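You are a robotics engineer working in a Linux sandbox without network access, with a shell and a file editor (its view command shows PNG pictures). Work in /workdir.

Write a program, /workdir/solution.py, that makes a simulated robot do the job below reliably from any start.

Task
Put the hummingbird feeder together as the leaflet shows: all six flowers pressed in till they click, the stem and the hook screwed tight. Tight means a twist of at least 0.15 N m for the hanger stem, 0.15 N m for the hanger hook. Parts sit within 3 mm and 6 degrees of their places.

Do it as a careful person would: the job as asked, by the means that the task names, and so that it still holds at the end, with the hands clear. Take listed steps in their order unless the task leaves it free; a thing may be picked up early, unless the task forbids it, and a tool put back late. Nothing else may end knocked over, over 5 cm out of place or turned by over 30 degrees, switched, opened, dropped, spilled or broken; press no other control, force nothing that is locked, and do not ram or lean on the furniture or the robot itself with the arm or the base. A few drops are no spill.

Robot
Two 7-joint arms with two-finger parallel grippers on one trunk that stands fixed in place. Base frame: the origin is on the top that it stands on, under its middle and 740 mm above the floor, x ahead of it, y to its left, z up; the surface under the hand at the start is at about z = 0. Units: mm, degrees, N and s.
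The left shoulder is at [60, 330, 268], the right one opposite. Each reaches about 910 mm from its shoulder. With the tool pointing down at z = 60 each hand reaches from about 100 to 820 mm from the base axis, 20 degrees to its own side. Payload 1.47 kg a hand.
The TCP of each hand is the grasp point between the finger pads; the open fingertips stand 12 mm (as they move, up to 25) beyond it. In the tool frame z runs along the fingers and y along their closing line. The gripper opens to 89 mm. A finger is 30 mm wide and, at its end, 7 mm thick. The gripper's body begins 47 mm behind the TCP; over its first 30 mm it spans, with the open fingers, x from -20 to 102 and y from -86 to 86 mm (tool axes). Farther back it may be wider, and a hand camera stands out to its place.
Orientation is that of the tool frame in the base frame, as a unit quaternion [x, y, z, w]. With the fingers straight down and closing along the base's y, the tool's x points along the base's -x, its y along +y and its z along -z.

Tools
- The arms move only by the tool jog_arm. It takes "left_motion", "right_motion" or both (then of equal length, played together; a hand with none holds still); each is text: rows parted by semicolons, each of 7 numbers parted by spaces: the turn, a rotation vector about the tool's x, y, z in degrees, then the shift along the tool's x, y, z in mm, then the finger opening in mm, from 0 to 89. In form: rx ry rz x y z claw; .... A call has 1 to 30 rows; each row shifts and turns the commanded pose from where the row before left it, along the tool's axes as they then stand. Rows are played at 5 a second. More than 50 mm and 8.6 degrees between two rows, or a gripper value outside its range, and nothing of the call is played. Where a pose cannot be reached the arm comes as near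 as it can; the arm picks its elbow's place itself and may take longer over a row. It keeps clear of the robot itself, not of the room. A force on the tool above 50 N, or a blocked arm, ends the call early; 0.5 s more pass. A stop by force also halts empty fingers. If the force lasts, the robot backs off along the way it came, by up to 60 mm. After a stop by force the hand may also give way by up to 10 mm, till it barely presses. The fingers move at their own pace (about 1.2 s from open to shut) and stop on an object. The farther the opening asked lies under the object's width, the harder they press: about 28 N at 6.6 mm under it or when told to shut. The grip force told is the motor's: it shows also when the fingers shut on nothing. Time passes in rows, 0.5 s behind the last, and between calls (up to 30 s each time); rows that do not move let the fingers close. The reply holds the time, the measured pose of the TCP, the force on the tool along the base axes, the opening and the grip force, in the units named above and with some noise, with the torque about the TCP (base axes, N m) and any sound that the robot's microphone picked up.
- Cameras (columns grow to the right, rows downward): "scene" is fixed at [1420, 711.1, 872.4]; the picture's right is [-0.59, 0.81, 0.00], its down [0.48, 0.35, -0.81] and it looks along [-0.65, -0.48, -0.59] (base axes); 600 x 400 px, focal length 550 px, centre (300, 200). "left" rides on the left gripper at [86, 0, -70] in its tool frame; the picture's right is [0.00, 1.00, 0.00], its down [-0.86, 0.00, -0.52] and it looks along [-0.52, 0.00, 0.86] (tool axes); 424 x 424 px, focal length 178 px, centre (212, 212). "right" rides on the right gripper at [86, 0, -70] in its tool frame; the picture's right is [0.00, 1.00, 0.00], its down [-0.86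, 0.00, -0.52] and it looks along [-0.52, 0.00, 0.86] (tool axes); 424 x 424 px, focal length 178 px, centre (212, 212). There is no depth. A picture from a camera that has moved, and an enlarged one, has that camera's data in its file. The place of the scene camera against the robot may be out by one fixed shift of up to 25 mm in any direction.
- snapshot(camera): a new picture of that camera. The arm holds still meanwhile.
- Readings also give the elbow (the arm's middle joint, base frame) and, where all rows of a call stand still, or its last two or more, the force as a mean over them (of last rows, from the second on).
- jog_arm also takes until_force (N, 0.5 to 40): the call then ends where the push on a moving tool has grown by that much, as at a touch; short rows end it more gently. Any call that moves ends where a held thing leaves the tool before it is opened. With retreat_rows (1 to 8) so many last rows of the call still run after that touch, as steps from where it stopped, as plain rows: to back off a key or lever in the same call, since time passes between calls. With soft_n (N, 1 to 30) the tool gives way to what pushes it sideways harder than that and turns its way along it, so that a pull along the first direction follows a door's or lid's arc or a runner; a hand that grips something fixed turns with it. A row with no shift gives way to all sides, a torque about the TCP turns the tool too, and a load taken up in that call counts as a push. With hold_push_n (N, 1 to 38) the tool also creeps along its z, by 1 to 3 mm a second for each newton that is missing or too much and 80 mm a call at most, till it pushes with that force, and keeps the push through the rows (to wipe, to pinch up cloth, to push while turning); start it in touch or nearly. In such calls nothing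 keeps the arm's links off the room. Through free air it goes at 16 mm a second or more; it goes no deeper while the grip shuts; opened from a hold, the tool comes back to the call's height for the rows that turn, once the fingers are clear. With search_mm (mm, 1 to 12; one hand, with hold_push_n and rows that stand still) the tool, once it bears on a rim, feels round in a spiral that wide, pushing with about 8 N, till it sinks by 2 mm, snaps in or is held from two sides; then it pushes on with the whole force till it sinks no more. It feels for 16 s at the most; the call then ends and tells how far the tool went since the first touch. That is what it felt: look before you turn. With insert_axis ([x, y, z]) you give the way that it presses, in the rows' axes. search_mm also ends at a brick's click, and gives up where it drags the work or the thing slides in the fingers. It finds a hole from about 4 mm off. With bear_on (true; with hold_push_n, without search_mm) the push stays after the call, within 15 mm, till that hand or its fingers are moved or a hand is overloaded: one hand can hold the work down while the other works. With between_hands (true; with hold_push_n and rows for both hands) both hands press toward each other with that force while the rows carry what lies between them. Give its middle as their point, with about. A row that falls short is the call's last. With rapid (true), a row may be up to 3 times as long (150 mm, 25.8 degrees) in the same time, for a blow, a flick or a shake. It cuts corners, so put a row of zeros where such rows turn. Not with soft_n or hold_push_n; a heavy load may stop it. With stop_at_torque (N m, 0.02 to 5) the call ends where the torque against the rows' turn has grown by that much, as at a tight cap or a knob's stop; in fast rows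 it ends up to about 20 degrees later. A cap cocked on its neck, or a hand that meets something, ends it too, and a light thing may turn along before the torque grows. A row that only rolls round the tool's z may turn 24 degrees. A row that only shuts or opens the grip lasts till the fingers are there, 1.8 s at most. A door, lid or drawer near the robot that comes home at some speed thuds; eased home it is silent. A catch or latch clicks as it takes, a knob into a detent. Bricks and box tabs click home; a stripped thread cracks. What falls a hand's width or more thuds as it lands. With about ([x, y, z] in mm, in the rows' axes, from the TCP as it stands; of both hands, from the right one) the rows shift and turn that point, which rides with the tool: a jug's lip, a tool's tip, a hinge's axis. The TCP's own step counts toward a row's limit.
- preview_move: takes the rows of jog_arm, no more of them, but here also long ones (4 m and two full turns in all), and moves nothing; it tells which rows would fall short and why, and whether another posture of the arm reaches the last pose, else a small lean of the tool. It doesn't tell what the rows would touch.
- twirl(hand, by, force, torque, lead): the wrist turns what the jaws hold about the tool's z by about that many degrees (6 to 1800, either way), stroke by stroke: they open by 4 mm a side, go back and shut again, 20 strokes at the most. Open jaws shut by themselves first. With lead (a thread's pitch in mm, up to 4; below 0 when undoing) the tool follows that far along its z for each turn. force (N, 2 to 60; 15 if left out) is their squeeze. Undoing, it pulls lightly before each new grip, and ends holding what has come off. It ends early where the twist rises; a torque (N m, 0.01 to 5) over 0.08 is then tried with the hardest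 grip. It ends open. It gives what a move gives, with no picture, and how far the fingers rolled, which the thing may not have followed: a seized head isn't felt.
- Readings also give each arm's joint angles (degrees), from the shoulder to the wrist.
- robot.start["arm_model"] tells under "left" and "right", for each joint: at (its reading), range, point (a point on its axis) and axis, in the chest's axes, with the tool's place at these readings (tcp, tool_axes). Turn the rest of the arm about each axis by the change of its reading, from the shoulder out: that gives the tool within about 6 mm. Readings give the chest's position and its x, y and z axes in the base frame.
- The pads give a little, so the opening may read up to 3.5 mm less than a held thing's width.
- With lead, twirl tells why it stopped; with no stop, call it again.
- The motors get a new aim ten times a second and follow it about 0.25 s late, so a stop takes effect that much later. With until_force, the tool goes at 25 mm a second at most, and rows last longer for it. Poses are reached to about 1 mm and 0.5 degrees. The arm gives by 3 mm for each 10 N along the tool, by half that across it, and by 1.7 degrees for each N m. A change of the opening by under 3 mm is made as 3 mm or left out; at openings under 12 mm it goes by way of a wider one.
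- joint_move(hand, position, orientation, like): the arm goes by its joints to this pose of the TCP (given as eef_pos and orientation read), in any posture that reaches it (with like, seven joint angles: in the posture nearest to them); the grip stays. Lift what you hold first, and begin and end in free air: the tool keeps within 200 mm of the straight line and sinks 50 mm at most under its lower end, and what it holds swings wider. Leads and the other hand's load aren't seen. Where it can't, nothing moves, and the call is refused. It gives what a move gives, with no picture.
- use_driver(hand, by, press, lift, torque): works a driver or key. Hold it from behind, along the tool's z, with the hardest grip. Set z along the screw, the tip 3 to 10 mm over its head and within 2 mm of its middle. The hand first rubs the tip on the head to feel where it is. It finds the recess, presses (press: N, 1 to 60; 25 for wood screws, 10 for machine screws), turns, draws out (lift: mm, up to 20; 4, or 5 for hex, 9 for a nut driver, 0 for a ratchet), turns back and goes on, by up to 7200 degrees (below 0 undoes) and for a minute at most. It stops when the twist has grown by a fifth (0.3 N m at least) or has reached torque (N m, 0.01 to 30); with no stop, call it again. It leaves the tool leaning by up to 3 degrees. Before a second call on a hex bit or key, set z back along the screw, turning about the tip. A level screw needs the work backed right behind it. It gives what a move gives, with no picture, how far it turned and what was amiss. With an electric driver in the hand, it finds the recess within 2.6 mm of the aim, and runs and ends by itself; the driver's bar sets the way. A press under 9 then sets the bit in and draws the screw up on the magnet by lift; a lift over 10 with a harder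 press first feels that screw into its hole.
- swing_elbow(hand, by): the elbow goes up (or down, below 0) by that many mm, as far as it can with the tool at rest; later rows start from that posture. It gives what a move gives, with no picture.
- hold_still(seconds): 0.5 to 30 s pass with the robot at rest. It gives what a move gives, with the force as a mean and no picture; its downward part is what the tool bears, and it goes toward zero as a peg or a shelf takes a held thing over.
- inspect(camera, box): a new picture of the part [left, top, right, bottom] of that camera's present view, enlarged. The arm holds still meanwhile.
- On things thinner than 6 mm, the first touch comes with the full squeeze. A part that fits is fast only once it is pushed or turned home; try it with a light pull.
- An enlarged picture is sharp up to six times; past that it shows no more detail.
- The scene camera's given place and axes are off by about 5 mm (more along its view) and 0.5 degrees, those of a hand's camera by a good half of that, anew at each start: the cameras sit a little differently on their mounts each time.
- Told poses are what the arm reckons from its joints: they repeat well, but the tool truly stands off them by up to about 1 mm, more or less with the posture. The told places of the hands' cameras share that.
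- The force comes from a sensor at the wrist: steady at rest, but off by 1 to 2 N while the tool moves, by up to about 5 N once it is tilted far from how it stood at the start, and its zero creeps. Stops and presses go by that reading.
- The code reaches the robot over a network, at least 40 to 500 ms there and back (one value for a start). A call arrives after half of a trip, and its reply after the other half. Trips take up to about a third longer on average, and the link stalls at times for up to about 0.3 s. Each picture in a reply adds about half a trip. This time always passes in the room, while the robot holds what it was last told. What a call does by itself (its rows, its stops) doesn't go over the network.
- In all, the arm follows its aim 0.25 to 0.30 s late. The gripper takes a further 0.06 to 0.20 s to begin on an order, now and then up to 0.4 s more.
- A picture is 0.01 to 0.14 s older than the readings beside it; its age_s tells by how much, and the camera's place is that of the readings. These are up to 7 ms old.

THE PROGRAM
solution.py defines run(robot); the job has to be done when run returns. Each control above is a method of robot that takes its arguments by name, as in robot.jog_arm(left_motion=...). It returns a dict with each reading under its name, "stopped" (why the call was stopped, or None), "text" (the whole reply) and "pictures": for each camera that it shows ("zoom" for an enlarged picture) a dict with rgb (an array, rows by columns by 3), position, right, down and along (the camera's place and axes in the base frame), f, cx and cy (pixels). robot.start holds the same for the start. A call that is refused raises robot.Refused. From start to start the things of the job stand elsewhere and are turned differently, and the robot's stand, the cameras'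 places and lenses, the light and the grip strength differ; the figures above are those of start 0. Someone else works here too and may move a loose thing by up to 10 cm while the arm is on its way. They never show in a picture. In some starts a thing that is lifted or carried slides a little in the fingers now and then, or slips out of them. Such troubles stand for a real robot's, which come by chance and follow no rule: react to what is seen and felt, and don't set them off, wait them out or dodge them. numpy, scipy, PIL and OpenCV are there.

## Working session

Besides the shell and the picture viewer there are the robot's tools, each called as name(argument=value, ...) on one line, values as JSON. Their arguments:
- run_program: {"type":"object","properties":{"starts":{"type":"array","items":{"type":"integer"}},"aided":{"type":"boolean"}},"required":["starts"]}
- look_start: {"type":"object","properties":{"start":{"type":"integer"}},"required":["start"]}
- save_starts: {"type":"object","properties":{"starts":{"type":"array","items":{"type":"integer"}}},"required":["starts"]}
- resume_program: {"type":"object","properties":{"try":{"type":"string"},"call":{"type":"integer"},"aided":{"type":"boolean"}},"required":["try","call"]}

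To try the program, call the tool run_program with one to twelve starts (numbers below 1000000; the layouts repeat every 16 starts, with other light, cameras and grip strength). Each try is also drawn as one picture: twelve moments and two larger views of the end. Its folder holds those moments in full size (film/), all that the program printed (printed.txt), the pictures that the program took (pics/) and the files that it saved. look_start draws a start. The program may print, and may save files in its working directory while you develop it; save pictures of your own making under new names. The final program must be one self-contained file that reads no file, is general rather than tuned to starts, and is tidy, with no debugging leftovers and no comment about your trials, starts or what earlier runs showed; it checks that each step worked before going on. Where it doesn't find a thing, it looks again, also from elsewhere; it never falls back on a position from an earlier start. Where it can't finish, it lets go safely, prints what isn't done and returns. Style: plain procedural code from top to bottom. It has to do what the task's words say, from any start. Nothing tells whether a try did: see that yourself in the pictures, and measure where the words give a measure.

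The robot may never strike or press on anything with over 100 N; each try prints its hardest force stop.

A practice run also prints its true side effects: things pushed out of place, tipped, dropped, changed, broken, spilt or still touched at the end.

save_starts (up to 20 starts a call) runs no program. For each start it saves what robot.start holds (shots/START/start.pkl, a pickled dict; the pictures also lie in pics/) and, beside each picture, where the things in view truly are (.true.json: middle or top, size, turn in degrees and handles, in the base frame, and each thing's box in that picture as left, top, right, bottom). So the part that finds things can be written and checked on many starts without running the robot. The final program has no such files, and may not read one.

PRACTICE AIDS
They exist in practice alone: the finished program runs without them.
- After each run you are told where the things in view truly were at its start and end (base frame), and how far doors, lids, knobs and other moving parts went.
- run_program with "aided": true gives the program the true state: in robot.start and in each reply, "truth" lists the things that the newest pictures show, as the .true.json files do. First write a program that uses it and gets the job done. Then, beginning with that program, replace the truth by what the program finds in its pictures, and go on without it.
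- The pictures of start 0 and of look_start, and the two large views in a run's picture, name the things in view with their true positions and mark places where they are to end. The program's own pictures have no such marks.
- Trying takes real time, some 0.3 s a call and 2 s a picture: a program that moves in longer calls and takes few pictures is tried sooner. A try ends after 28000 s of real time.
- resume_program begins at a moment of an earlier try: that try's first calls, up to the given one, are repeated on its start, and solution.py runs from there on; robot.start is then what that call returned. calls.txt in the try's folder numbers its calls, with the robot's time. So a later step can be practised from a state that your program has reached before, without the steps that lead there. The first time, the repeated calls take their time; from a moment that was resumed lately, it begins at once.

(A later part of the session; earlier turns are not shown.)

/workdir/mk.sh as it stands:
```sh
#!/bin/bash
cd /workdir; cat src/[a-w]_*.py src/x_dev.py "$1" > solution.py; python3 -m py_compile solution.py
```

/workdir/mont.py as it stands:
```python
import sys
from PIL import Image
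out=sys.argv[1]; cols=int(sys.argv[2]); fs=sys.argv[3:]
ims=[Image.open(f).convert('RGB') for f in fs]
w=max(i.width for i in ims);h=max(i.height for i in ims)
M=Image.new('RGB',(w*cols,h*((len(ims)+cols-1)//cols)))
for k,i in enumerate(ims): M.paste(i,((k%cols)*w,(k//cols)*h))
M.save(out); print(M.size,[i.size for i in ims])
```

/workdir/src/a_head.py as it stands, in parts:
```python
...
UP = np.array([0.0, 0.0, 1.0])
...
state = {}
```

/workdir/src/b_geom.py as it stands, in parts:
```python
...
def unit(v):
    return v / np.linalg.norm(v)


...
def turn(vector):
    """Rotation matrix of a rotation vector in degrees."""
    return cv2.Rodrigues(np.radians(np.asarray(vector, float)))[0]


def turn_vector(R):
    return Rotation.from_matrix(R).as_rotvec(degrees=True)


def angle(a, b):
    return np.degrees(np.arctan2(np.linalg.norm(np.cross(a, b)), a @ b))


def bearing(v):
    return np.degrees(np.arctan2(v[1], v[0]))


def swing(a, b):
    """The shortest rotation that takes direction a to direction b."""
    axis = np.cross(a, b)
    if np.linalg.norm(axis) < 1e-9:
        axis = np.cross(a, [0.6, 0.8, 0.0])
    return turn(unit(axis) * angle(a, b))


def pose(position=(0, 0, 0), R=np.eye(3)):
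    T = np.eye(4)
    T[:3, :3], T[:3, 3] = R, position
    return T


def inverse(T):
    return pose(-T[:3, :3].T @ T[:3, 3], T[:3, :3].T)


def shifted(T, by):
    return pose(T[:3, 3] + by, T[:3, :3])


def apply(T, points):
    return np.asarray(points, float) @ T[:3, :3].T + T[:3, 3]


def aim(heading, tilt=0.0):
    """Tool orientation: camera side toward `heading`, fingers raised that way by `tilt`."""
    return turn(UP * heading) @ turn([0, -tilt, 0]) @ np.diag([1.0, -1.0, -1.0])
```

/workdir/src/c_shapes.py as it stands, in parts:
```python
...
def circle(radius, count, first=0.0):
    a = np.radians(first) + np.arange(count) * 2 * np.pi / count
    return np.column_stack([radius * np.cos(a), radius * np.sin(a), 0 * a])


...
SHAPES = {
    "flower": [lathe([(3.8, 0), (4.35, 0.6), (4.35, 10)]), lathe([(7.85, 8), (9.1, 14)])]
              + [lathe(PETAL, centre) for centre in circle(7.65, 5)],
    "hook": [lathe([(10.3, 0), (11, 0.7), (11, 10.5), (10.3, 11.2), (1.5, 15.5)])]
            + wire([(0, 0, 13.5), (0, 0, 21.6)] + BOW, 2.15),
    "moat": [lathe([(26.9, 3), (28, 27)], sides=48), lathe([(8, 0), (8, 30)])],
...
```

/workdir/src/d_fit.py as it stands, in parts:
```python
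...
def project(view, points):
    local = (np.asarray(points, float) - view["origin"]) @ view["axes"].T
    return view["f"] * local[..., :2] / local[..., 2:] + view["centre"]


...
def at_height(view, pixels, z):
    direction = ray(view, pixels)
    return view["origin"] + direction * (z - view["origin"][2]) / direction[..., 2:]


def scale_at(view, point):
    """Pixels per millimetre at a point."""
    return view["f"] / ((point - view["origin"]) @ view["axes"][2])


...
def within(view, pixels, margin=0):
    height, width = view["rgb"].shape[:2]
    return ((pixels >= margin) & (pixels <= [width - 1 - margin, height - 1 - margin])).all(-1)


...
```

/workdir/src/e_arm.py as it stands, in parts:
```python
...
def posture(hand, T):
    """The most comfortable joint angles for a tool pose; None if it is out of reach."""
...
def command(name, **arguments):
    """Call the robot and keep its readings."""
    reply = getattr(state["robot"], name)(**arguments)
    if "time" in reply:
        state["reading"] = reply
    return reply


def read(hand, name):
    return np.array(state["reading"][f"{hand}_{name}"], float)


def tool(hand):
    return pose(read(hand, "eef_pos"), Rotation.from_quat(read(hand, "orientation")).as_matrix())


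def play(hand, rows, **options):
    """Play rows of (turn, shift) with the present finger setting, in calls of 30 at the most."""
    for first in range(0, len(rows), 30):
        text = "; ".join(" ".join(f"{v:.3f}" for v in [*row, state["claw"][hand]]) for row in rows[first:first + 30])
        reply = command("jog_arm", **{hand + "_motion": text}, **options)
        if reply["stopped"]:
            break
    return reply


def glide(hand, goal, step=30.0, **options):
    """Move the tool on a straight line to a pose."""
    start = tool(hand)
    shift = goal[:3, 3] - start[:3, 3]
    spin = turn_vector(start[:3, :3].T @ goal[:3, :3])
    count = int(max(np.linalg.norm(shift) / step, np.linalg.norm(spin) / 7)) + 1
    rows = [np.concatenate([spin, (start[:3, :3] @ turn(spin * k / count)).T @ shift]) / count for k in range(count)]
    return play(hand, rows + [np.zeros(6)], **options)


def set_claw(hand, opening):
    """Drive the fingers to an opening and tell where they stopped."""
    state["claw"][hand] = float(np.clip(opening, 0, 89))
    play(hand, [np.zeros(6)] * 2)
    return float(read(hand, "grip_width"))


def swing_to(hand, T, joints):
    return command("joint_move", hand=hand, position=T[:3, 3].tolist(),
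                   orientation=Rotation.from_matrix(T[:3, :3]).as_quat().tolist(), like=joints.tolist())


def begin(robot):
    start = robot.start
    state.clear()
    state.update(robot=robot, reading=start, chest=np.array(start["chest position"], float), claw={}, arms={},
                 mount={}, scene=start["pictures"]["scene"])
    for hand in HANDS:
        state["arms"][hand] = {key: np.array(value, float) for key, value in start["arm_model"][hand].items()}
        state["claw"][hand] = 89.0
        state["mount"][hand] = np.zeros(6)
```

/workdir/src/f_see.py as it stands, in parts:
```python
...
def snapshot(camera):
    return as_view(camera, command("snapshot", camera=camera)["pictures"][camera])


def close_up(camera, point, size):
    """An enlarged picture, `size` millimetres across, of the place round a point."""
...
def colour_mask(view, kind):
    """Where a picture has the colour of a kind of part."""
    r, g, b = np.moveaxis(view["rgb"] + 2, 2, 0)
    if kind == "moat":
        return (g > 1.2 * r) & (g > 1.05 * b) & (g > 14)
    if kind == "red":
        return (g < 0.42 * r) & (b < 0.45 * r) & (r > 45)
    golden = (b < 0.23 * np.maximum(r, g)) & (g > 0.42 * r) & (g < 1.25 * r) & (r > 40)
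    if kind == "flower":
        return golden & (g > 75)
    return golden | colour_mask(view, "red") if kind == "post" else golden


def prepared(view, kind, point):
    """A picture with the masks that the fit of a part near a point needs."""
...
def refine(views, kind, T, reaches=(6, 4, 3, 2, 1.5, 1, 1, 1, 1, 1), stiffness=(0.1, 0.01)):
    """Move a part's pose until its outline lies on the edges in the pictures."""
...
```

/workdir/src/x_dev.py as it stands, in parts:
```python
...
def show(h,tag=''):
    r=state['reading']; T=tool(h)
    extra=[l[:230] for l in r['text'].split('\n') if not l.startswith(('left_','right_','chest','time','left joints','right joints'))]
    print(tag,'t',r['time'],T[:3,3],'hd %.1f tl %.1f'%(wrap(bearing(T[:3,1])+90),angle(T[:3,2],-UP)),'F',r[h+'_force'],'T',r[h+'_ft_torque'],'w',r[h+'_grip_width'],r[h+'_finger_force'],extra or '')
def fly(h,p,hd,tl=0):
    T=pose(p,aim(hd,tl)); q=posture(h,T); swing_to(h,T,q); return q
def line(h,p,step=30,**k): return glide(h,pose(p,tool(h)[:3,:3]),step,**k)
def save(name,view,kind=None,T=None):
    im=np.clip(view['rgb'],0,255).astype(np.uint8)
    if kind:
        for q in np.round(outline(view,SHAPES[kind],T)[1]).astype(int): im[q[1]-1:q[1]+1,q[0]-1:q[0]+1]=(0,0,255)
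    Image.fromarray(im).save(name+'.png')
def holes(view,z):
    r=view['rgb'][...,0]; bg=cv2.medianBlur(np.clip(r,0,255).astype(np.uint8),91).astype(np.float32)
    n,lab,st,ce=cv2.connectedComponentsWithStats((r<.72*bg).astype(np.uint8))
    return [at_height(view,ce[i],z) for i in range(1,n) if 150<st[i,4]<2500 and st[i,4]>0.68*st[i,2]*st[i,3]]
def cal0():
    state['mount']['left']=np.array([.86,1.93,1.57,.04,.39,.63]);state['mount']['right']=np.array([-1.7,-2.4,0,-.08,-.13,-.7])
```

run_program(starts=[0])

```text
start 0: the program ran to its end; ended at 117 s after 85 calls; force stops 0; side effects: none; picture: runs/007_start0/film.png
truly, at the start (base frame, mm): feeder dish middle [552.0, -6.0, 30.0], turned 171.0 degrees; feeder cover middle [634.0, -293.0, 24.0], turned 106.0 degrees; ant moat middle [480.0, 296.0, 25.0], turned 151.0 degrees; feeder flower middle [600.0, 166.0, 22.0], turned 27.0 degrees; feeder flower middle [569.0, 440.0, 22.0], turned 136.0 degrees; feeder flower middle [364.0, 298.0, 22.0], turned 148.0 degrees; feeder flower middle [365.0, 194.0, 19.0], turned 84.0 degrees; feeder flower middle [446.0, 147.0, 9.0], turned -106.0 degrees; feeder flower middle [664.0, 431.0, 22.0], turned 134.0 degrees; hanger stem middle [450.0, 220.0, 65.0], turned 90.0 degrees; hanger hook middle [690.0, 279.0, 12.0], turned -108.0 degrees; feeder leaflet middle [202.0, 8.0, 133.0], turned 81.0 degrees; white peg board middle [520.0, 305.0, 12.0], turned 90.0 degrees
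truly, at the end (base frame, mm): feeder dish middle [552.0, -6.0, 30.0], turned 171.0 degrees; feeder cover middle [634.0, -293.0, 24.0], turned 106.0 degrees; ant moat middle [480.0, 296.0, 25.0], turned 151.0 degrees; feeder flower middle [600.0, 166.0, 22.0], turned 27.0 degrees; feeder flower middle [569.0, 440.0, 22.0], turned 136.0 degrees; feeder flower middle [364.0, 298.0, 22.0], turned 148.0 degrees; feeder flower middle [365.0, 194.0, 19.0], turned 84.0 degrees; feeder flower middle [446.0, 147.0, 9.0], turned -106.0 degrees; feeder flower middle [664.0, 431.0, 22.0], turned 134.0 degrees; hanger stem middle [450.0, 220.0, 65.0], turned 90.0 degrees; hanger hook middle [690.0, 279.0, 12.0], turned -108.0 degrees; white cutting board middle [537.0, -344.0, 5.0], turned 95.0 degrees; white peg board middle [520.0, 305.0, 12.0], turned 90.0 degrees
.8  0.6  0.6  0.5]
 [-0.2  0.2 -0.3  0.1 -0.1  0.3 -0.3  0.3  0.3  0.1  0.   0.  -0.3 -0.2  0.5  0.2]
 [-0.1 -0.1 -0.1 -0.1 -0.1 -0.1 -0.1 -0.1 -0.1 -0.1 -0.1 -0.1 -0.1 -0.1 -0.1 -0.1]
 [-0.  -0.  -0.  -0.  -0.  -0.  -0.  -0.  -0.  -0.  -0.  -0.  -0.  -0.  -0.  -0. ]
 [ 0.2  0.2  0.2  0.2  0.2  0.2  0.2  0.2  0.2  0.2  0.2  0.2  0.2  0.2  0.2  0.2]]
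.3mm
[[-0.4 -0.4 -0.4 -0.4 -0.4 -0.4 -0.4 -0.4 -0.4 -0.4 -0.4 -0.4 -0.4 -0.4 -0.4 -0.4]
 [ 0.5  0.5  0.5  0.5  0.5  0.6  0.5  0.5  0.6  0.5  0.5  0.5  0.5  0.5  0.5  0.5]
 [ 0.4  0.1  0.4  0.1  0.4  0.1  0.4  0.1  0.4  0.1  0.4  0.1  0.4  0.1  0.4  0.1]
 [-0.1 -0.1 -0.1 -0.1 -0.1 -0.1 -0.1 -0.1 -0.1 -0.1 -0.1 -0.1 -0.1 -0.1 -0.1 -0.1]
 [-0.  -0.  -0.  -0.  -0.  -0.  -0.  -0.  -0.  -0.  -0.  -0.  -0.  -0.  -0.  -0. ]
 [ 0.2  0.2  0.2  0.2  0.2  0.2  0.2  0.2  0.2  0.2  0.2  0.2  0.2  0.2  0.2  0.2]]
uf
[[-0.2 -0.5 -0.2 -0.2 -0.2 -0.2 -0.6 -0.4 -0.1 -0.2  0.1  0.  -0.1  0.   0.  -0.2]
 [ 0.8  0.4  0.7  0.6  0.7  0.6  0.6  0.5  0.7  0.8  0.7  0.6  0.3  0.4  0.5  0.5]
 [ 0.   0.3 -0.2 -0.1  0.2  0.2 -0.1  0.   0.2  0.2 -0.1  0.1  0.   0.3 -0.1  0.1]
 [-0.1 -0.1 -0.1 -0.1 -0.1 -0.1 -0.1 -0.1 -0.1 -0.1 -0.1 -0.1 -0.1 -0.1 -0.1 -0.1]
 [-0.  -0.1 -0.  -0.  -0.  -0.  -0.  -0.  -0.  -0.  -0.  -0.  -0.  -0.  -0.  -0.1]
 [ 0.2  0.2  0.2  0.2  0.2  0.2  0.2  0.2  0.2  0.2  0.2  0.2  0.2  0.2  0.2  0.2]]
soft
[[ 0.   0.2  0.1  0.   0.2 -0.2 -0.1  0.   0.1 -0.1  0.1 -0.2  0.   0.   0.   0.2]
 [ 0.5  0.4  0.2  0.5  0.4  0.4  0.5  0.5  0.4  0.6  0.4  0.4  0.2  0.3  0.3  0.3]
 [-0.4 -0.2 -0.1  0.1 -0.1  0.2 -0.1  0.2  0.2  0.2 -0.1  0.1 -0.2 -0.2  0.2  0.3]
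 [-0.1 -0.1 -0.1 -0.1 -0.1 -0.1 -0.1 -0.1 -0.1 -0.1 -0.1 -0.1 -0.1 -0.1 -0.1 -0.1]
 [-0.  -0.  -0.  -0.  -0.  -0.1 -0.  -0.  -0.  -0.  -0.  -0.1 -0.  -0.  -0.  -0.1]
 [ 0.2  0.2  0.2  0.2  0.2  0.2  0.2  0.2  0.2  0.2  0.2  0.2  0.2  0.2  0.2  0.2]]
[[ 0.2  0.2  0.2  0.2  0.2  0.2  0.2  0.2  0.2  0.2]
 [ 0.3  0.3  0.3  0.3  0.3  0.3  0.3  0.3  0.3  0.3]
 [ 0.2  0.2  0.2  0.2  0.2  0.2  0.2  0.2  0.2  0.2]
 [-0.1 -0.1 -0.1 -0.1 -0.1 -0.1 -0.1 -0.1 -0.1 -0.1]
 [-0.  -0.  -0.  -0.  -0.  -0.  -0.  -0.  -0.  -0. ]
 [ 0.2  0.2  0.2  0.2  0.2  0.2  0.2  0.2  0.2  0.2]]
[[ 0.2  0.2  0.2  0.2  0.2  0.2  0.2  0.2  0.2  0.2]
 [ 0.4  0.4  0.4  0.4  0.4  0.4  0.4  0.4  0.4  0.4]
 [-0.4 -0.4 -0.4 -0.4 -0.4 -0.4 -0.4 -0.4 -0.4 -0.4]
 [-0.1 -0.1 -0.1 -0.1 -0.1 -0.1 -0.1 -0.1 -0.1 -0.1]
 [-0.  -0.  -0.  -0.  -0.  -0.  -0.  -0.  -0.  -0. ]
 [ 0.2  0.2  0.2  0.2  0.2  0.2  0.2  0.2  0.2  0.2]]
```

View /workdir/v/a.png

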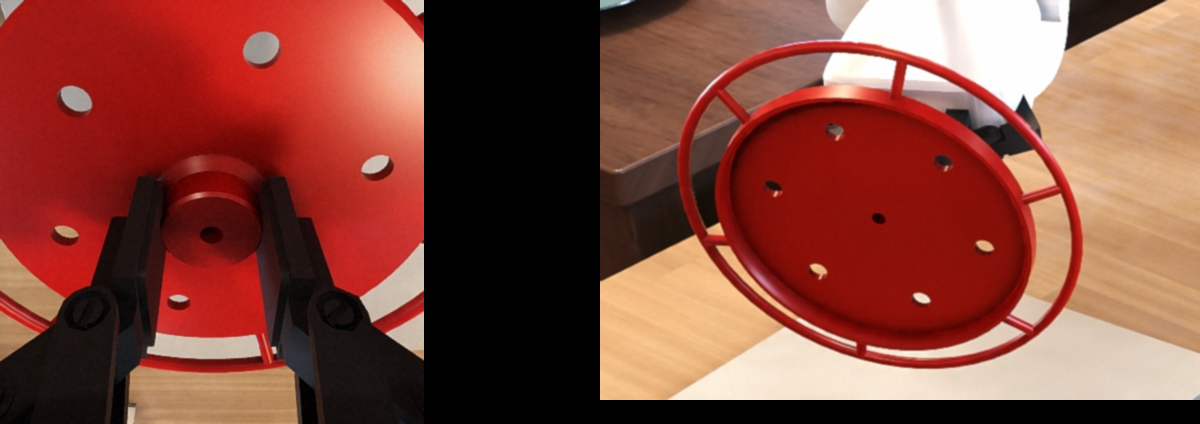

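```bash
cd /workdir; cat > e.py <<'E'
def run(robot):
    begin(robot); cal0(); h='right'
    fly(h,[560,-293,200],0)
    np.set_printoptions(precision=2)
    T0=pose([560,-293,200],aim(0))
    def P(): T=tool(h); return np.r_[T[:3,3]-T0[:3,3],turn_vector(T[:3,:3]@T0[:3,:3].T)]
    for name,d,rot,n in [('.6',.6,0,1),('1',1,0,1),('2',2,0,1),('5',5,0,1),('10',10,0,1),('10x1',1,0,10),('30',30,0,1),('r.05',0,.05,1),('r.3',0,.3,1),('r5',0,5,1),('1+r.05',1,.05,1),('1+r.3',1,.3,1)]:
        out=[]
        for k in range(6):
            play(h,[np.r_[0,0,rot,0,0,d]]*n+[np.zeros(6)]); out.append(P()+[0,0,d*n,0,0,rot])
            play(h,[np.r_[0,0,-rot,0,0,-d]]*n+[np.zeros(6)]); out.append(P())
        print(name,np.mean(out,0),np.std(out,0))
E
./mk.sh e.py
```

```text
(no output)
```

run_program(starts=[0])

```text
start 0: the program ran to its end; ended at 181 s after 145 calls; force stops 0; side effects: none; picture: runs/008_start0/film.png
truly, at the start (base frame, mm): feeder dish middle [552.0, -6.0, 30.0], turned 171.0 degrees; feeder cover middle [634.0, -293.0, 24.0], turned 106.0 degrees; ant moat middle [480.0, 296.0, 25.0], turned 151.0 degrees; feeder flower middle [600.0, 166.0, 22.0], turned 27.0 degrees; feeder flower middle [569.0, 440.0, 22.0], turned 136.0 degrees; feeder flower middle [364.0, 298.0, 22.0], turned 148.0 degrees; feeder flower middle [365.0, 194.0, 19.0], turned 84.0 degrees; feeder flower middle [446.0, 147.0, 9.0], turned -106.0 degrees; feeder flower middle [664.0, 431.0, 22.0], turned 134.0 degrees; hanger stem middle [450.0, 220.0, 65.0], turned 90.0 degrees; hanger hook middle [690.0, 279.0, 12.0], turned -108.0 degrees; feeder leaflet middle [202.0, 8.0, 133.0], turned 81.0 degrees; white peg board middle [520.0, 305.0,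 12.0], turned 90.0 degrees
truly, at the end (base frame, mm): feeder dish middle [552.0, -6.0, 30.0], turned 171.0 degrees; feeder cover middle [634.0, -293.0, 24.0], turned 106.0 degrees; ant moat middle [480.0, 296.0, 25.0], turned 151.0 degrees; feeder flower middle [600.0, 166.0, 22.0], turned 27.0 degrees; feeder flower middle [569.0, 440.0, 22.0], turned 136.0 degrees; feeder flower middle [364.0, 298.0, 22.0], turned 148.0 degrees; feeder flower middle [365.0, 194.0, 19.0], turned 84.0 degrees; feeder flower middle [446.0, 147.0, 9.0], turned -106.0 degrees; feeder flower middle [664.0, 431.0, 22.0], turned 134.0 degrees; hanger stem middle [450.0, 220.0, 65.0], turned 90.0 degrees; hanger hook middle [690.0, 279.0, 12.0], turned -108.0 degrees; white cutting board middle [537.0, -344.0, 5.0], turned 95.0 degrees; white peg board middle [520.0, 305.0, 12.0], turned 90.0 degrees
.6 [ 0.02 -0.22  0.22  0.11  0.22  0.23] [0.04 0.06 0.35 0.   0.03 0.  ]
1 [-0.12 -0.37 -0.16  0.11  0.21  0.23] [0.1  0.14 0.37 0.   0.04 0.  ]
2 [-0.13 -0.27 -0.06  0.11  0.2   0.23] [0.15 0.12 0.35 0.   0.05 0.  ]
5 [-0.02 -0.21 -0.05  0.11  0.22  0.23] [0.2  0.1  0.22 0.   0.03 0.  ]
10 [-0.03 -0.27 -0.06  0.11  0.22  0.23] [0.27 0.26 0.23 0.   0.03 0.  ]
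10x1 [-0.05  0.02 -0.03  0.11  0.21  0.23] [0.27 0.29 0.27 0.   0.04 0.  ]
30 [-0.11 -0.06  0.2   0.11  0.16  0.21] [0.2  0.29 0.24 0.   0.06 0.04]
r.05 [0.   0.2  0.   0.11 0.23 0.25] [0.   0.   0.   0.   0.   0.02]
r.3 [-0.21  0.2  -0.16  0.11  0.23  0.11] [0.1  0.06 0.13 0.   0.   0.12]
r5 [-0.16 -0.24 -0.08  0.11  0.28 -0.1 ] [0.08 0.17 0.28 0.   0.06 0.15]
1+r.05 [ 0.02  0.05 -0.1   0.11  0.34 -0.2 ] [0.2  0.17 0.42 0.   0.   0.02]
1+r.3 [-0.1   0.08  0.1   0.11  0.34 -0.08] [0.   0.04 0.5  0.   0.   0.15]
```

```bash
cd /workdir
python3 - <<'E'
s=open('src/e_arm.py').read()
a=s.index('def play(');b=s.index('def set_claw')
s=s[:a]+'''def play(hand, rows, **options):
    """Play rows of (turn, shift) with the present finger setting, and keep track of the commanded pose."""
    for first in range(0, len(rows), 30):
        batch = rows[first:first + 30]
        text = "; ".join(" ".join(f"{v:.3f}" for v in [*row, state["claw"][hand]]) for row in batch)
        reply = command("jog_arm", **{hand + "_motion": text}, **options)
        before = aimed = state["aimed"][hand]
        for row in batch:
            aimed = aimed @ pose(row[3:], turn(row[:3]))
        now, way = tool(hand), aimed[:3, 3] - before[:3, 3]
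        if reply["stopped"] and np.linalg.norm(way) > 0.5:
            aimed = shifted(aimed, unit(way) * ((now[:3, 3] - aimed[:3, 3]) @ unit(way)))
        gap, twist = now[:3, 3] - aimed[:3, 3], turn_vector(now[:3, :3] @ aimed[:3, :3].T)
        share = 1.0 if np.linalg.norm(gap) > 1.5 or np.linalg.norm(twist) > 1.2 else 0.1
        state["aimed"][hand] = pose(aimed[:3, 3] + share * gap, turn(share * twist) @ aimed[:3, :3])
        if reply["stopped"]:
            break
    return reply


def glide(hand, goal, step=30.0, **options):
    """Move the tool on a straight line to a pose."""
    start = state["aimed"][hand]
    shift = goal[:3, 3] - start[:3, 3]
    spin = turn_vector(start[:3, :3].T @ goal[:3, :3])
    count = int(max(np.linalg.norm(shift) / step, np.linalg.norm(spin) / 7)) + 1
    rows = [np.concatenate([spin, (start[:3, :3] @ turn(spin * k / count)).T @ shift]) / count for k in range(count)]
    return play(hand, rows + [np.zeros(6)], **options)


def slide(hand, position, step=30.0, **options):
    """Move the tool to a position without turning it."""
    return glide(hand, pose(position, state["aimed"][hand][:3, :3]), step, **options)


def slide_by(hand, shift, step=30.0, **options):
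    return slide(hand, state["aimed"][hand][:3, 3] + shift, step, **options)


'''+s[b:]
s=s.replace('''    return command("joint_move", hand=hand, position=T[:3, 3].tolist(),
                   orientation=Rotation.from_matrix(T[:3, :3]).as_quat().tolist(), like=joints.tolist())
''','''    reply = command("joint_move", hand=hand, position=T[:3, 3].tolist(),
                    orientation=Rotation.from_matrix(T[:3, :3]).as_quat().tolist(), like=joints.tolist())
    state["aimed"][hand] = tool(hand) if reply["stopped"] else T
    return reply
''').replace("mount={},","mount={}, aimed={},").replace('''        state["claw"][hand] = 89.0
''','''        state["claw"][hand] = 89.0
        state["aimed"][hand] = tool(hand)
''')
open('src/e_arm.py','w').write(s)
s=open('src/x_dev.py').read()
s=s.replace("return glide(h,pose(p,tool(h)[:3,:3]),step,**k)","return slide(h,np.array(p,float),step,**k)")
s+='''
def look(h,kind,T,size,name=None,**k):
    mid=apply(T,np.vstack(SHAPES[kind]).mean(0)); v=prepared(close_up(h,mid,size),kind,mid); T=refine([v],kind,T,**k)
    if name: save(name,v,kind,T)
    return v,T
def pp(tag,T): print(tag,np.round(T[:3,3],2).tolist(),'axis',np.round(T[:3,2],3).tolist())
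def tell(*names):
    for t in command('snapshot',camera='scene').get('truth') or []:
        if any(n in t['name'] for n in names): print('   TRUE',t['name'],t['centre'],t['yaw'],t['tilt'],t['foot_top_z'])
def findpost(h):
    v=snapshot(h); n,lab,st,ce=cv2.connectedComponentsWithStats(colour_mask(v,'red').astype(np.uint8))
    c=[at_height(v,ce[i],20) for i in range(1,n) if st[i,4]>20]; c=min(c,key=lambda p:np.linalg.norm(p[:2]-[540,-10]))
    return look(h,'post',pose([c[0],c[1],0]),90,'post',stiffness=(.1,10))[1]
'''
open('src/x_dev.py','w').write(s)
E
cat > e.py <<'E'
def run(robot):
    begin(robot); cal0(); h='right'
    fly(h,[520,-60,300],20); fly(h,[540,-10,110],20)
    P=findpost(h); pp('post',P); line(h,[P[0,3],P[1,3],100]); P=findpost(h); pp('post',P)
    fly(h,[633.1,-294.1,110],0); set_claw(h,50)
    line(h,[633.1,-294.1,49.5],10); set_claw(h,0); off=tool(h)[:3,3]-[633.1,-294.1,10]; print(off)
    line(h,[633.1,-294.1,130])
    line(h,[P[0,3],P[1,3],130]); line(h,P[:3,3]+off+[0,0,56]); show(h)
    line(h,P[:3,3]+off+[0,0,15],2,until_force=4); show(h,'down')
    command('hold_still',seconds=.5); show(h)
    play(h,[np.zeros(6)]*5,hold_push_n=8); show(h,'push')
    set_claw(h,50); slide_by(h,UP*50); tell('cover','dish')
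    v=close_up(h,P[:3,3]+[0,0,40],150); save('cov',v); print(np.array(holes(v,40)))
    save('sc',close_up('scene',P[:3,3]+[0,0,40],200))
    fly(h,[500,-300,250],0)
    h='left'
    fly(h,[569,440,200],0); line(h,[569,440,75]); v1,F=look(h,'flower',pose([569,440,10],turn(UP*47)),60,'f1'); pp('flower',F)
    set_claw(h,42); line(h,[F[0,3],F[1,3],10+12+25],10); set_claw(h,0); show(h,'grip')
    H=inverse(tool(h))@F; pp('H0',H)
    slide_by(h,UP*130); v,F=look(h,'flower',tool(h)@H,60,'f2'); pp('H',inverse(tool(h))@F)
    fly(h,[P[0,3],P[1,3]+50,170],-40); line(h,[P[0,3],P[1,3]+50,100])
    v=close_up(h,P[:3,3]+[0,30,40],150); save('cov2',v); print(np.array(holes(v,40)))
E
./mk.sh e.py
```

```text
(no output)
```

run_program(starts=[0], aided=true)

```text
start 0: the program ran to its end; ended at 51 s after 34 calls; force stops 0; side effects: hf flower1 is still touched; picture: runs/009_start0/film.png
truly, at the start (base frame, mm): feeder dish middle [552.0, -6.0, 30.0], turned 171.0 degrees; feeder cover middle [634.0, -293.0, 24.0], turned 106.0 degrees; ant moat middle [480.0, 296.0, 25.0], turned 151.0 degrees; feeder flower middle [600.0, 166.0, 22.0], turned 27.0 degrees; feeder flower middle [569.0, 440.0, 22.0], turned 136.0 degrees; feeder flower middle [364.0, 298.0, 22.0], turned 148.0 degrees; feeder flower middle [365.0, 194.0, 19.0], turned 84.0 degrees; feeder flower middle [446.0, 147.0, 9.0], turned -106.0 degrees; feeder flower middle [664.0, 431.0, 22.0], turned 134.0 degrees; hanger stem middle [450.0, 220.0, 65.0], turned 90.0 degrees; hanger hook middle [690.0, 279.0, 12.0], turned -108.0 degrees; feeder leaflet middle [202.0, 8.0, 133.0], turned 81.0 degrees; white peg board middle [520.0, 305.0, 12.0], turned 90.0 degrees
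truly, at the end (base frame, mm): feeder dish middle [554.0, -6.0, 30.0], turned 171.0 degrees; feeder cover middle [555.0, -5.0, 41.0], turned 106.0 degrees; ant moat middle [480.0, 296.0, 25.0], turned 151.0 degrees; feeder flower middle [600.0, 166.0, 22.0], turned 27.0 degrees; feeder flower middle [552.0, 44.0, 74.0], turned 97.0 degrees; feeder flower middle [364.0, 298.0, 22.0], turned 148.0 degrees; feeder flower middle [365.0, 194.0, 19.0], turned 84.0 degrees; feeder flower middle [446.0, 147.0, 9.0], turned -106.0 degrees; feeder flower middle [664.0, 431.0, 22.0], turned 134.0 degrees; hanger stem middle [450.0, 220.0, 65.0], turned 90.0 degrees; hanger hook middle [690.0, 279.0, 12.0], turned -108.0 degrees; white cutting board middle [537.0, -344.0, 5.0], turned 95.0 degrees; white peg board middle [520.0, 305.0, 12.0], turned 90.0 degrees; feeder leaflet middle [202.0, 8.0, 133.0], turned 81.0 degrees
post [551.62, -6.07, -1.29] axis [-0.003, 0.0, 1.0]
post [552.25, -5.88, -0.5] axis [-0.004, 0.0, 1.0]
[-0.4  0.3 40. ]
 t 20.5 [552.9  -6.2  95.5] hd -0.0 tl 0.3 F [0.3, 0.0, -1.4] T [0.0, 0.06, 0.0] w 30.8 27.9 
down t 24.7 [553.3  -5.6  67.2] hd 0.0 tl 0.4 F [-0.2, -0.6, 0.5] T [0.28, -0.06, -0.01] w 30.8 27.3 ["stopped in row 18 (right hand): the force on the tool changed by as much as was asked; the commanded pose now lies on the row's line, as far along as the tool got"]
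 t 25.8 [552.7  -6.4  67. ] hd 0.0 tl 0.4 F [0.0, -0.3, 0.4] T [-0.09, 0.06, -0.02] w 30.8 28.1 
push t 27.5 [554.   -5.3  66.9] hd 0.0 tl 0.1 F [-2.0, -1.2, 7.6] T [-0.18, 0.07, -0.05] w 30.8 27.9 
   TRUE feeder dish [554.0, -6.0, 30.0] 171.0 0 [0.0, 60.0]
   TRUE feeder cover [555.0, -5.0, 41.0] 106.0 0 [27.0, 54.0]
[[607.6 -18.4  40. ]
 [593.3  32.8  40. ]
 [443.3  68.7  40. ]
 [445.2 -87.5  40. ]]
flower [569.2, 440.13, 10.46] axis [0.005, -0.028, 1.0]
grip t 45.2 [568.9 440.3  47.1] hd 0.1 tl 0.0 F [-0.1, 0.0, 0.5] T [0.0, -0.02, 0.0] w 28.5 27.6 
H0 [0.3, 0.17, 36.64] axis [0.005, 0.028, -1.0]
H [1.29, 0.38, 35.72] axis [-0.001, -0.03, -1.0]
[[517.6  75.2  40. ]
 [507.2 137.6  40. ]]
```

```bash
cd /workdir; R=runs/009_start0; python3 mont.py v/a.png 3 $R/post.png $R/cov.png $R/sc.png $R/f1.png $R/f2.png $R/cov2.png
```

```text
(1800, 848) [(424, 424), (424, 424), (600, 400), (424, 424), (424, 424), (424, 424)]
```

View /workdir/v/a.png

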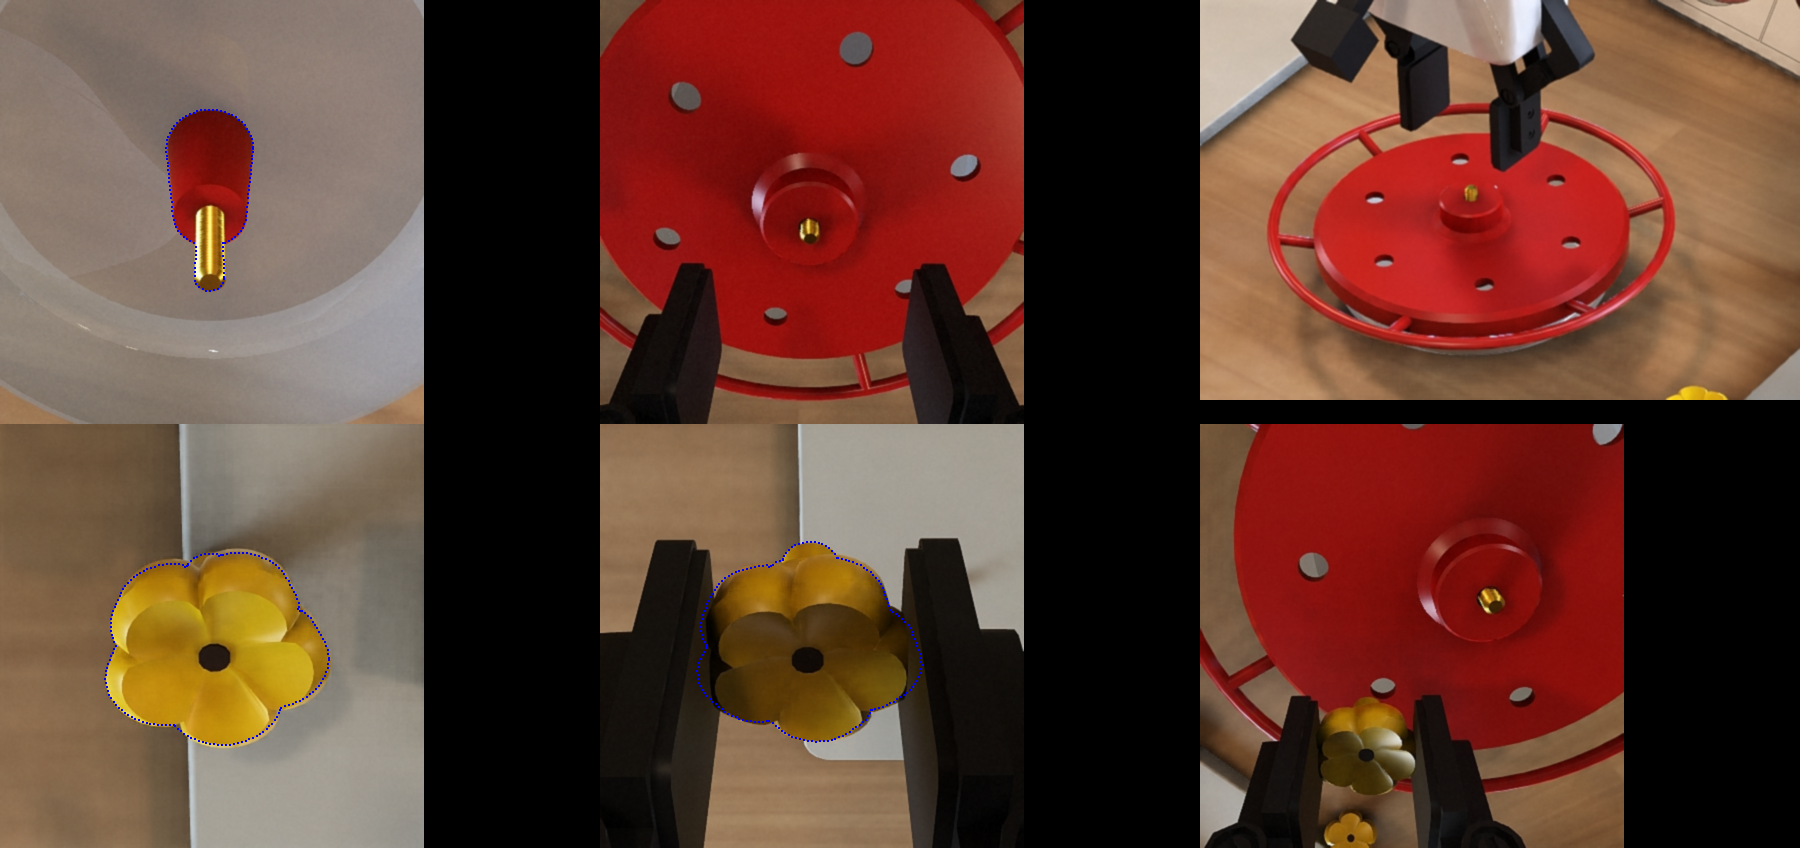

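```bash
cd /workdir
cat >> src/f_see.py <<'E'


def cover_holes(view):
    """Pixels of the middles of the holes through the cover."""
    r, g, b = np.moveaxis(view["rgb"], 2, 0)
    red = ((r - np.maximum(g, b) > 0.3 * r + 4) & (g - b < 0.35 * (r - b))).astype(np.uint8)
    count, labels, stats, middles = cv2.connectedComponentsWithStats(1 - red, connectivity=4)
    found = []
    for k in range(1, count):
        left, top, width, height, area = stats[k]
        if area < 12 or max(width, height) > 70 or not within(view, np.array([[left, top], [left + width, top + height]]), 2).all():
            continue
        spread = np.sqrt(np.linalg.eigvalsh(np.cov(np.nonzero(labels == k))))
        if area > 0.9 * 4 * np.pi * spread.prod():
            found.append([*middles[k], 4 * spread[1]])
    return np.array(found).reshape(-1, 3)


def fit_cover(views, T, stiffness=(0.001, 0.001, 0.001, 2.0, 2.0, 0.001)):
    """Refine the cover's pose from its holes; also tells how many were seen and how well they fit."""
    blobs = [cover_holes(view) for view in views]
    for reach in (12, 6, 3, 1.5, 1, 1):
        rows, misses = [np.zeros((0, 6))], [np.zeros(0)]
        for view, seen in zip(views, blobs):
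            for point in apply(T, HOLES) if len(seen) else []:
                scale = scale_at(view, point)
                gaps = np.linalg.norm(seen[:, :2] - project(view, point), axis=1) / scale
                k = gaps.argmin()
                if gaps[k] < reach and 7.5 < seen[k, 2] / scale < 14:
                    flat = (seen[k, :2] - view["centre"]) / view["f"]
                    planes = np.column_stack([np.eye(2), -flat]) @ view["axes"]
                    rows.append(np.hstack([planes, np.radians(np.cross(point - T[:3, 3], planes))]))
                    misses.append(planes @ (point - view["origin"]))
        J, miss = np.vstack(rows), np.concatenate(misses)
        step = -np.linalg.solve(J.T @ J + np.diag(stiffness), J.T @ miss)
        T = pose(T[:3, 3] + step[:3], turn(step[3:]) @ T[:3, :3])
    return T, len(miss) // 2, np.abs(miss).max(initial=0)
E
cat >> src/c_shapes.py <<'E'
HOLES = circle(54.1, 6) + 11.0 * UP
E
cat > e.py <<'E'
def resume(robot,claws={}):
    st=robot.start
    if 'arm_model' not in st or 'scene' not in st['pictures']:
        import types
        d=pickle.load(open('/workdir/shots/0/start.pkl','rb'))
        r=robot.hold_still(seconds=.5)
        robot.start=dict(r,arm_model=d['arm_model'],pictures=d['pictures'])
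    begin(robot); state['claw'].update(claws)
def run(robot):
    resume(robot,dict(left=0,right=50)); cal0(); h='left'
    C=pose([554.5,-5.5,27],turn(UP*46.5))
    v=close_up(h,np.array([554,0,40.]),170); C,n,e=fit_cover([v],C); pp('C',C); print(n,e,cover_holes(v))
    hole=apply(C,HOLES[1]+[0,0,1.5]); print(hole)
    H=np.array([.5,.2,36.5])
    def at(p): return p-tool(h)[:3,:3]@H
    slide(h,at(hole+UP*15)); 
    v=close_up(h,np.array([554,0,40.]),170); C,n,e=fit_cover([v],C); pp('C',C); print(n,e); save('a',v)
    hole=apply(C,HOLES[1]+[0,0,1.5]); print(hole)
    slide(h,at(hole+UP*3)); save('b',close_up(h,hole+UP*10,60))
    for k in range(16):
        slide_by(h,-UP*1); show(h,'depth %.1f'%(hole[2]-apply(tool(h),H)[2]))
        if read(h,'force')[2]>22: break
    save('c',close_up(h,hole+UP*10,60));save('sc',close_up('scene',hole,100))
    set_claw(h,42); slide_by(h,UP*30); tell('cover','flower'); save('d',close_up(h,hole+UP*10,60))
E
sed -n '/^def resume/,/begin(robot)/p' e.py >> src/x_dev.py; ./mk.sh e.py
```

```text
(no output)
```

resume_program(try="009_start0", call=34, aided=true)

```text
start 0: the program ran to its end; ended at 77 s after 28 calls; force stops 0; side effects: none; picture: runs/010_start0/film.png
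truly, at the start (base frame, mm): feeder dish middle [552.0, -6.0, 30.0], turned 171.0 degrees; feeder cover middle [634.0, -293.0, 24.0], turned 106.0 degrees; ant moat middle [480.0, 296.0, 25.0], turned 151.0 degrees; feeder flower middle [600.0, 166.0, 22.0], turned 27.0 degrees; feeder flower middle [569.0, 440.0, 22.0], turned 136.0 degrees; feeder flower middle [364.0, 298.0, 22.0], turned 148.0 degrees; feeder flower middle [365.0, 194.0, 19.0], turned 84.0 degrees; feeder flower middle [446.0, 147.0, 9.0], turned -106.0 degrees; feeder flower middle [664.0, 431.0, 22.0], turned 134.0 degrees; hanger stem middle [450.0, 220.0, 65.0], turned 90.0 degrees; hanger hook middle [690.0, 279.0, 12.0], turned -108.0 degrees; feeder leaflet middle [202.0, 8.0, 133.0], turned 81.0 degrees; white peg board middle [520.0, 305.0, 12.0], turned 90.0 degrees
truly, at the end (base frame, mm): feeder dish middle [555.0, -6.0, 30.0], turned 171.0 degrees; feeder cover middle [555.0, -6.0, 41.0], turned 106.0 degrees; ant moat middle [480.0, 296.0, 25.0], turned 151.0 degrees; feeder flower middle [600.0, 166.0, 22.0], turned 27.0 degrees; feeder flower middle [541.0, 46.0, 43.0], turned 97.0 degrees; feeder flower middle [364.0, 298.0, 22.0], turned 148.0 degrees; feeder flower middle [365.0, 194.0, 19.0], turned 84.0 degrees; feeder flower middle [446.0, 147.0, 9.0], turned -106.0 degrees; feeder flower middle [664.0, 431.0, 22.0], turned 134.0 degrees; hanger stem middle [450.0, 220.0, 65.0], turned 90.0 degrees; hanger hook middle [690.0, 279.0, 12.0], turned -108.0 degrees; white cutting board middle [537.0, -344.0, 5.0], turned 95.0 degrees; white peg board middle [520.0, 305.0, 12.0], turned 90.0 degrees; feeder leaflet middle [202.0, 8.0, 133.0], turned 81.0 degrees
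 26.68] axis [0.0, -0.001, 1.0]
6 0.06272021887145078 [[167.4  59.3  33.2]
 [328.   73.1  33.9]
 [ 83.9 189.   23.8]
 [350.9 208.4  24.1]
 [231.2 218.   21.8]
 [180.7 224.9  20.8]
 [141.5 288.9  18.8]
 [255.8 296.1  18.8]]
[540.6  46.8  39.2]
C [554.79, -5.93, 26.57] axis [0.001, -0.001, 1.0]
6 0.04030086052362616
[540.5  46.2  39.1]
depth -1.9 t 56.3 [540.2  45.8  77.5] hd -39.7 tl 0.2 F [-0.1, 0.2, 0.1] T [-0.03, -0.01, 0.0] w 28.5 28.4 
depth -0.8 t 57.4 [540.1  45.7  76.4] hd -39.7 tl 0.2 F [0.0, 0.2, 0.3] T [-0.03, -0.01, 0.0] w 28.5 28.3 
depth -0.4 t 58.5 [540.3  45.9  76. ] hd -39.7 tl 0.2 F [-0.1, 0.7, 1.9] T [0.01, -0.01, 0.0] w 28.5 28.0 
depth -0.2 t 59.5 [540.4  46.1  75.8] hd -39.7 tl 0.2 F [-0.2, 1.0, 2.9] T [0.0, 0.0, 0.0] w 28.5 28.2 
depth 1.8 t 60.6 [540.2  45.9  73.8] hd -39.7 tl 0.2 F [0.2, 0.2, 0.3] T [-0.03, 0.03, 0.02] w 28.5 27.3 
depth 3.4 t 61.7 [539.8  46.1  72.2] hd -39.7 tl 0.2 F [-0.1, 0.4, 0.2] T [-0.05, -0.01, 0.0] w 28.5 27.9 
depth 4.5 t 62.8 [539.9  46.1  71.1] hd -39.7 tl 0.2 F [0.1, 0.3, 0.3] T [-0.04, 0.01, 0.01] w 28.5 28.2 
depth 5.4 t 63.9 [540.   46.3  70.2] hd -39.7 tl 0.2 F [-0.3, 0.3, 0.3] T [-0.05, -0.03, 0.01] w 28.5 27.9 
depth 5.9 t 65.0 [540.   45.9  69.7] hd -39.7 tl 0.2 F [-0.1, 0.2, 0.9] T [-0.02, -0.01, 0.01] w 28.5 27.7 
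depth 6.0 t 66.0 [540.1  45.8  69.6] hd -39.7 tl 0.2 F [-0.2, 0.4, 2.5] T [-0.01, 0.02, 0.01] w 28.5 28.3 
depth 6.2 t 67.1 [540.3  45.8  69.4] hd -39.7 tl 0.2 F [-1.0, 0.5, 4.5] T [0.03, 0.02, 0.02] w 28.5 28.0 
depth 6.5 t 68.2 [540.7  45.7  69.1] hd -39.7 tl 0.2 F [-1.7, 1.0, 6.2] T [0.03, 0.04, 0.01] w 28.5 28.2 
depth 6.5 t 69.3 [540.7  45.7  69.1] hd -39.7 tl 0.2 F [-1.5, 1.1, 6.1] T [0.02, 0.03, 0.0] w 28.5 27.8 
depth 7.3 t 70.4 [540.5  45.8  68.3] hd -39.8 tl 0.3 F [-3.4, 2.0, 8.6] T [0.09, 0.04, 0.0] w 28.5 28.4 ['heard: snap']
depth 7.3 t 71.5 [540.7  45.7  68.3] hd -39.8 tl 0.3 F [-4.1, 2.5, 10.5] T [0.09, 0.05, -0.02] w 28.5 27.8 
depth 7.3 t 72.5 [540.7  45.7  68.3] hd -39.8 tl 0.3 F [-3.7, 1.7, 11.3] T [0.1, 0.04, -0.01] w 28.5 27.8 
   TRUE feeder cover [555.0, -6.0, 41.0] 106.0 0 [27.0, 54.0]
   TRUE feeder flower [600.0, 166.0, 22.0] 27.0 0 [10.0, 33.0]
   TRUE feeder flower [541.0, 46.0, 43.0] 97.0 0 [31.0, 54.0]
   TRUE feeder flower [364.0, 298.0, 22.0] 148.0 0 [10.0, 33.0]
   TRUE feeder flower [365.0, 194.0, 19.0] 84.0 59 [1.0, 37.0]
   TRUE feeder flower [446.0, 147.0, 9.0] -106.0 58 [-13.0, 32.0]
   TRUE feeder flower [664.0, 431.0, 22.0] 134.0 0 [10.0, 33.0]
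```

```bash
cd /workdir
tail -2 runs/010_start0/calls.txt; sed -i 's/return golden & (g > 75)/return golden \& (g > 0.58 * r)/; s/(g < 1.25 \* r) & (r > 40)/(g < 1.25 * r) \& (r > 25)/' src/f_see.py
cat > e.py <<'E'
def P(f,z,x):
    z=unit(np.array(z,float));y=unit(np.cross(z,x));return pose(f,np.column_stack([np.cross(y,z),y,z]))
def run(robot):
    resume(robot,dict(left=42,right=50)); cal0(); h='left'
    slide_by(h,UP*100)
    F=P([438.4,152.4,3.5],[.68,-.5,.53],[.45,-.32,-.84]); hd=bearing(F[:3,2]); head=apply(F,[0,0,19]); x=aim(hd)[:,0]
    g=head+7*x; g[2]=11.3+24.7
    fly(h,g+UP*160,hd); set_claw(h,38); slide(h,g+UP*15); slide(h,g,3,until_force=3); show(h)
    v,F=look(h,'flower',F,60,'a'); pp('F',F)
    set_claw(h,0); show(h); H=inverse(tool(h))@F; pp('H0',H)
    slide_by(h,UP*160); v,F=look(h,'flower',tool(h)@H,60,'b'); H=inverse(tool(h))@F; pp('H',H)
    tilt=angle(H[:3,2],-UP)
    C=pose([554.8,-5.9,26.6],turn(UP*46.5)); hole=apply(C,HOLES[0]+[0,0,1.5])
    R=aim(-80,tilt); R=swing(R@H[:3,2],UP)@R
    T=pose(hole+UP*30-R@H[:3,3],R); q=posture(h,shifted(T,UP*130)); print(q); swing_to(h,shifted(T,UP*130),q); show(h)
    glide(h,T); show(h); print(read(h,'joint angles'))
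    v=close_up(h,np.array([554,0,40.]),170); C,n,e=fit_cover([v],C); pp('C',C); print(n,e); save('c',v)
    v,F=look(h,'flower',tool(h)@H,60,'d'); H=inverse(tool(h))@F; pp('H',H); pp('F',F)
    hole=apply(C,HOLES[0]+[0,0,1.5])
    slide(h,hole+UP*3-tool(h)[:3,:3]@H[:3,3]); save('sc0',close_up('scene',hole,100))
    for k in range(9):
        slide_by(h,-UP*1); show(h,'depth %.1f'%(hole[2]-apply(tool(h),H[:3,3])[2]))
        if k==0: f0=read(h,'force')
        if (read(h,'force')-f0)[2]>5: break
    save('sc1',close_up('scene',hole,100))
    set_claw(h,38); save('e',close_up(h,hole+UP*10,60)); slide_by(h,UP*40); tell('cover','flower')
    slide_by(h,UP*130); fly(h,[520,330,280],0)
    h='right'; set_claw(h,0); fly(h,[hole[0],hole[1],200],30); line(h,hole+UP*(25+25))
    for k in range(3):
        slide_by(h,-UP*12,1,until_force=15); show(h)
        if 'snap' in state['reading']['text']: break
    slide_by(h,UP*40); tell('cover','flower')
E
./mk.sh e.py
```

```text
61 76.6 s snapshot
62 76.8 s inspect
```

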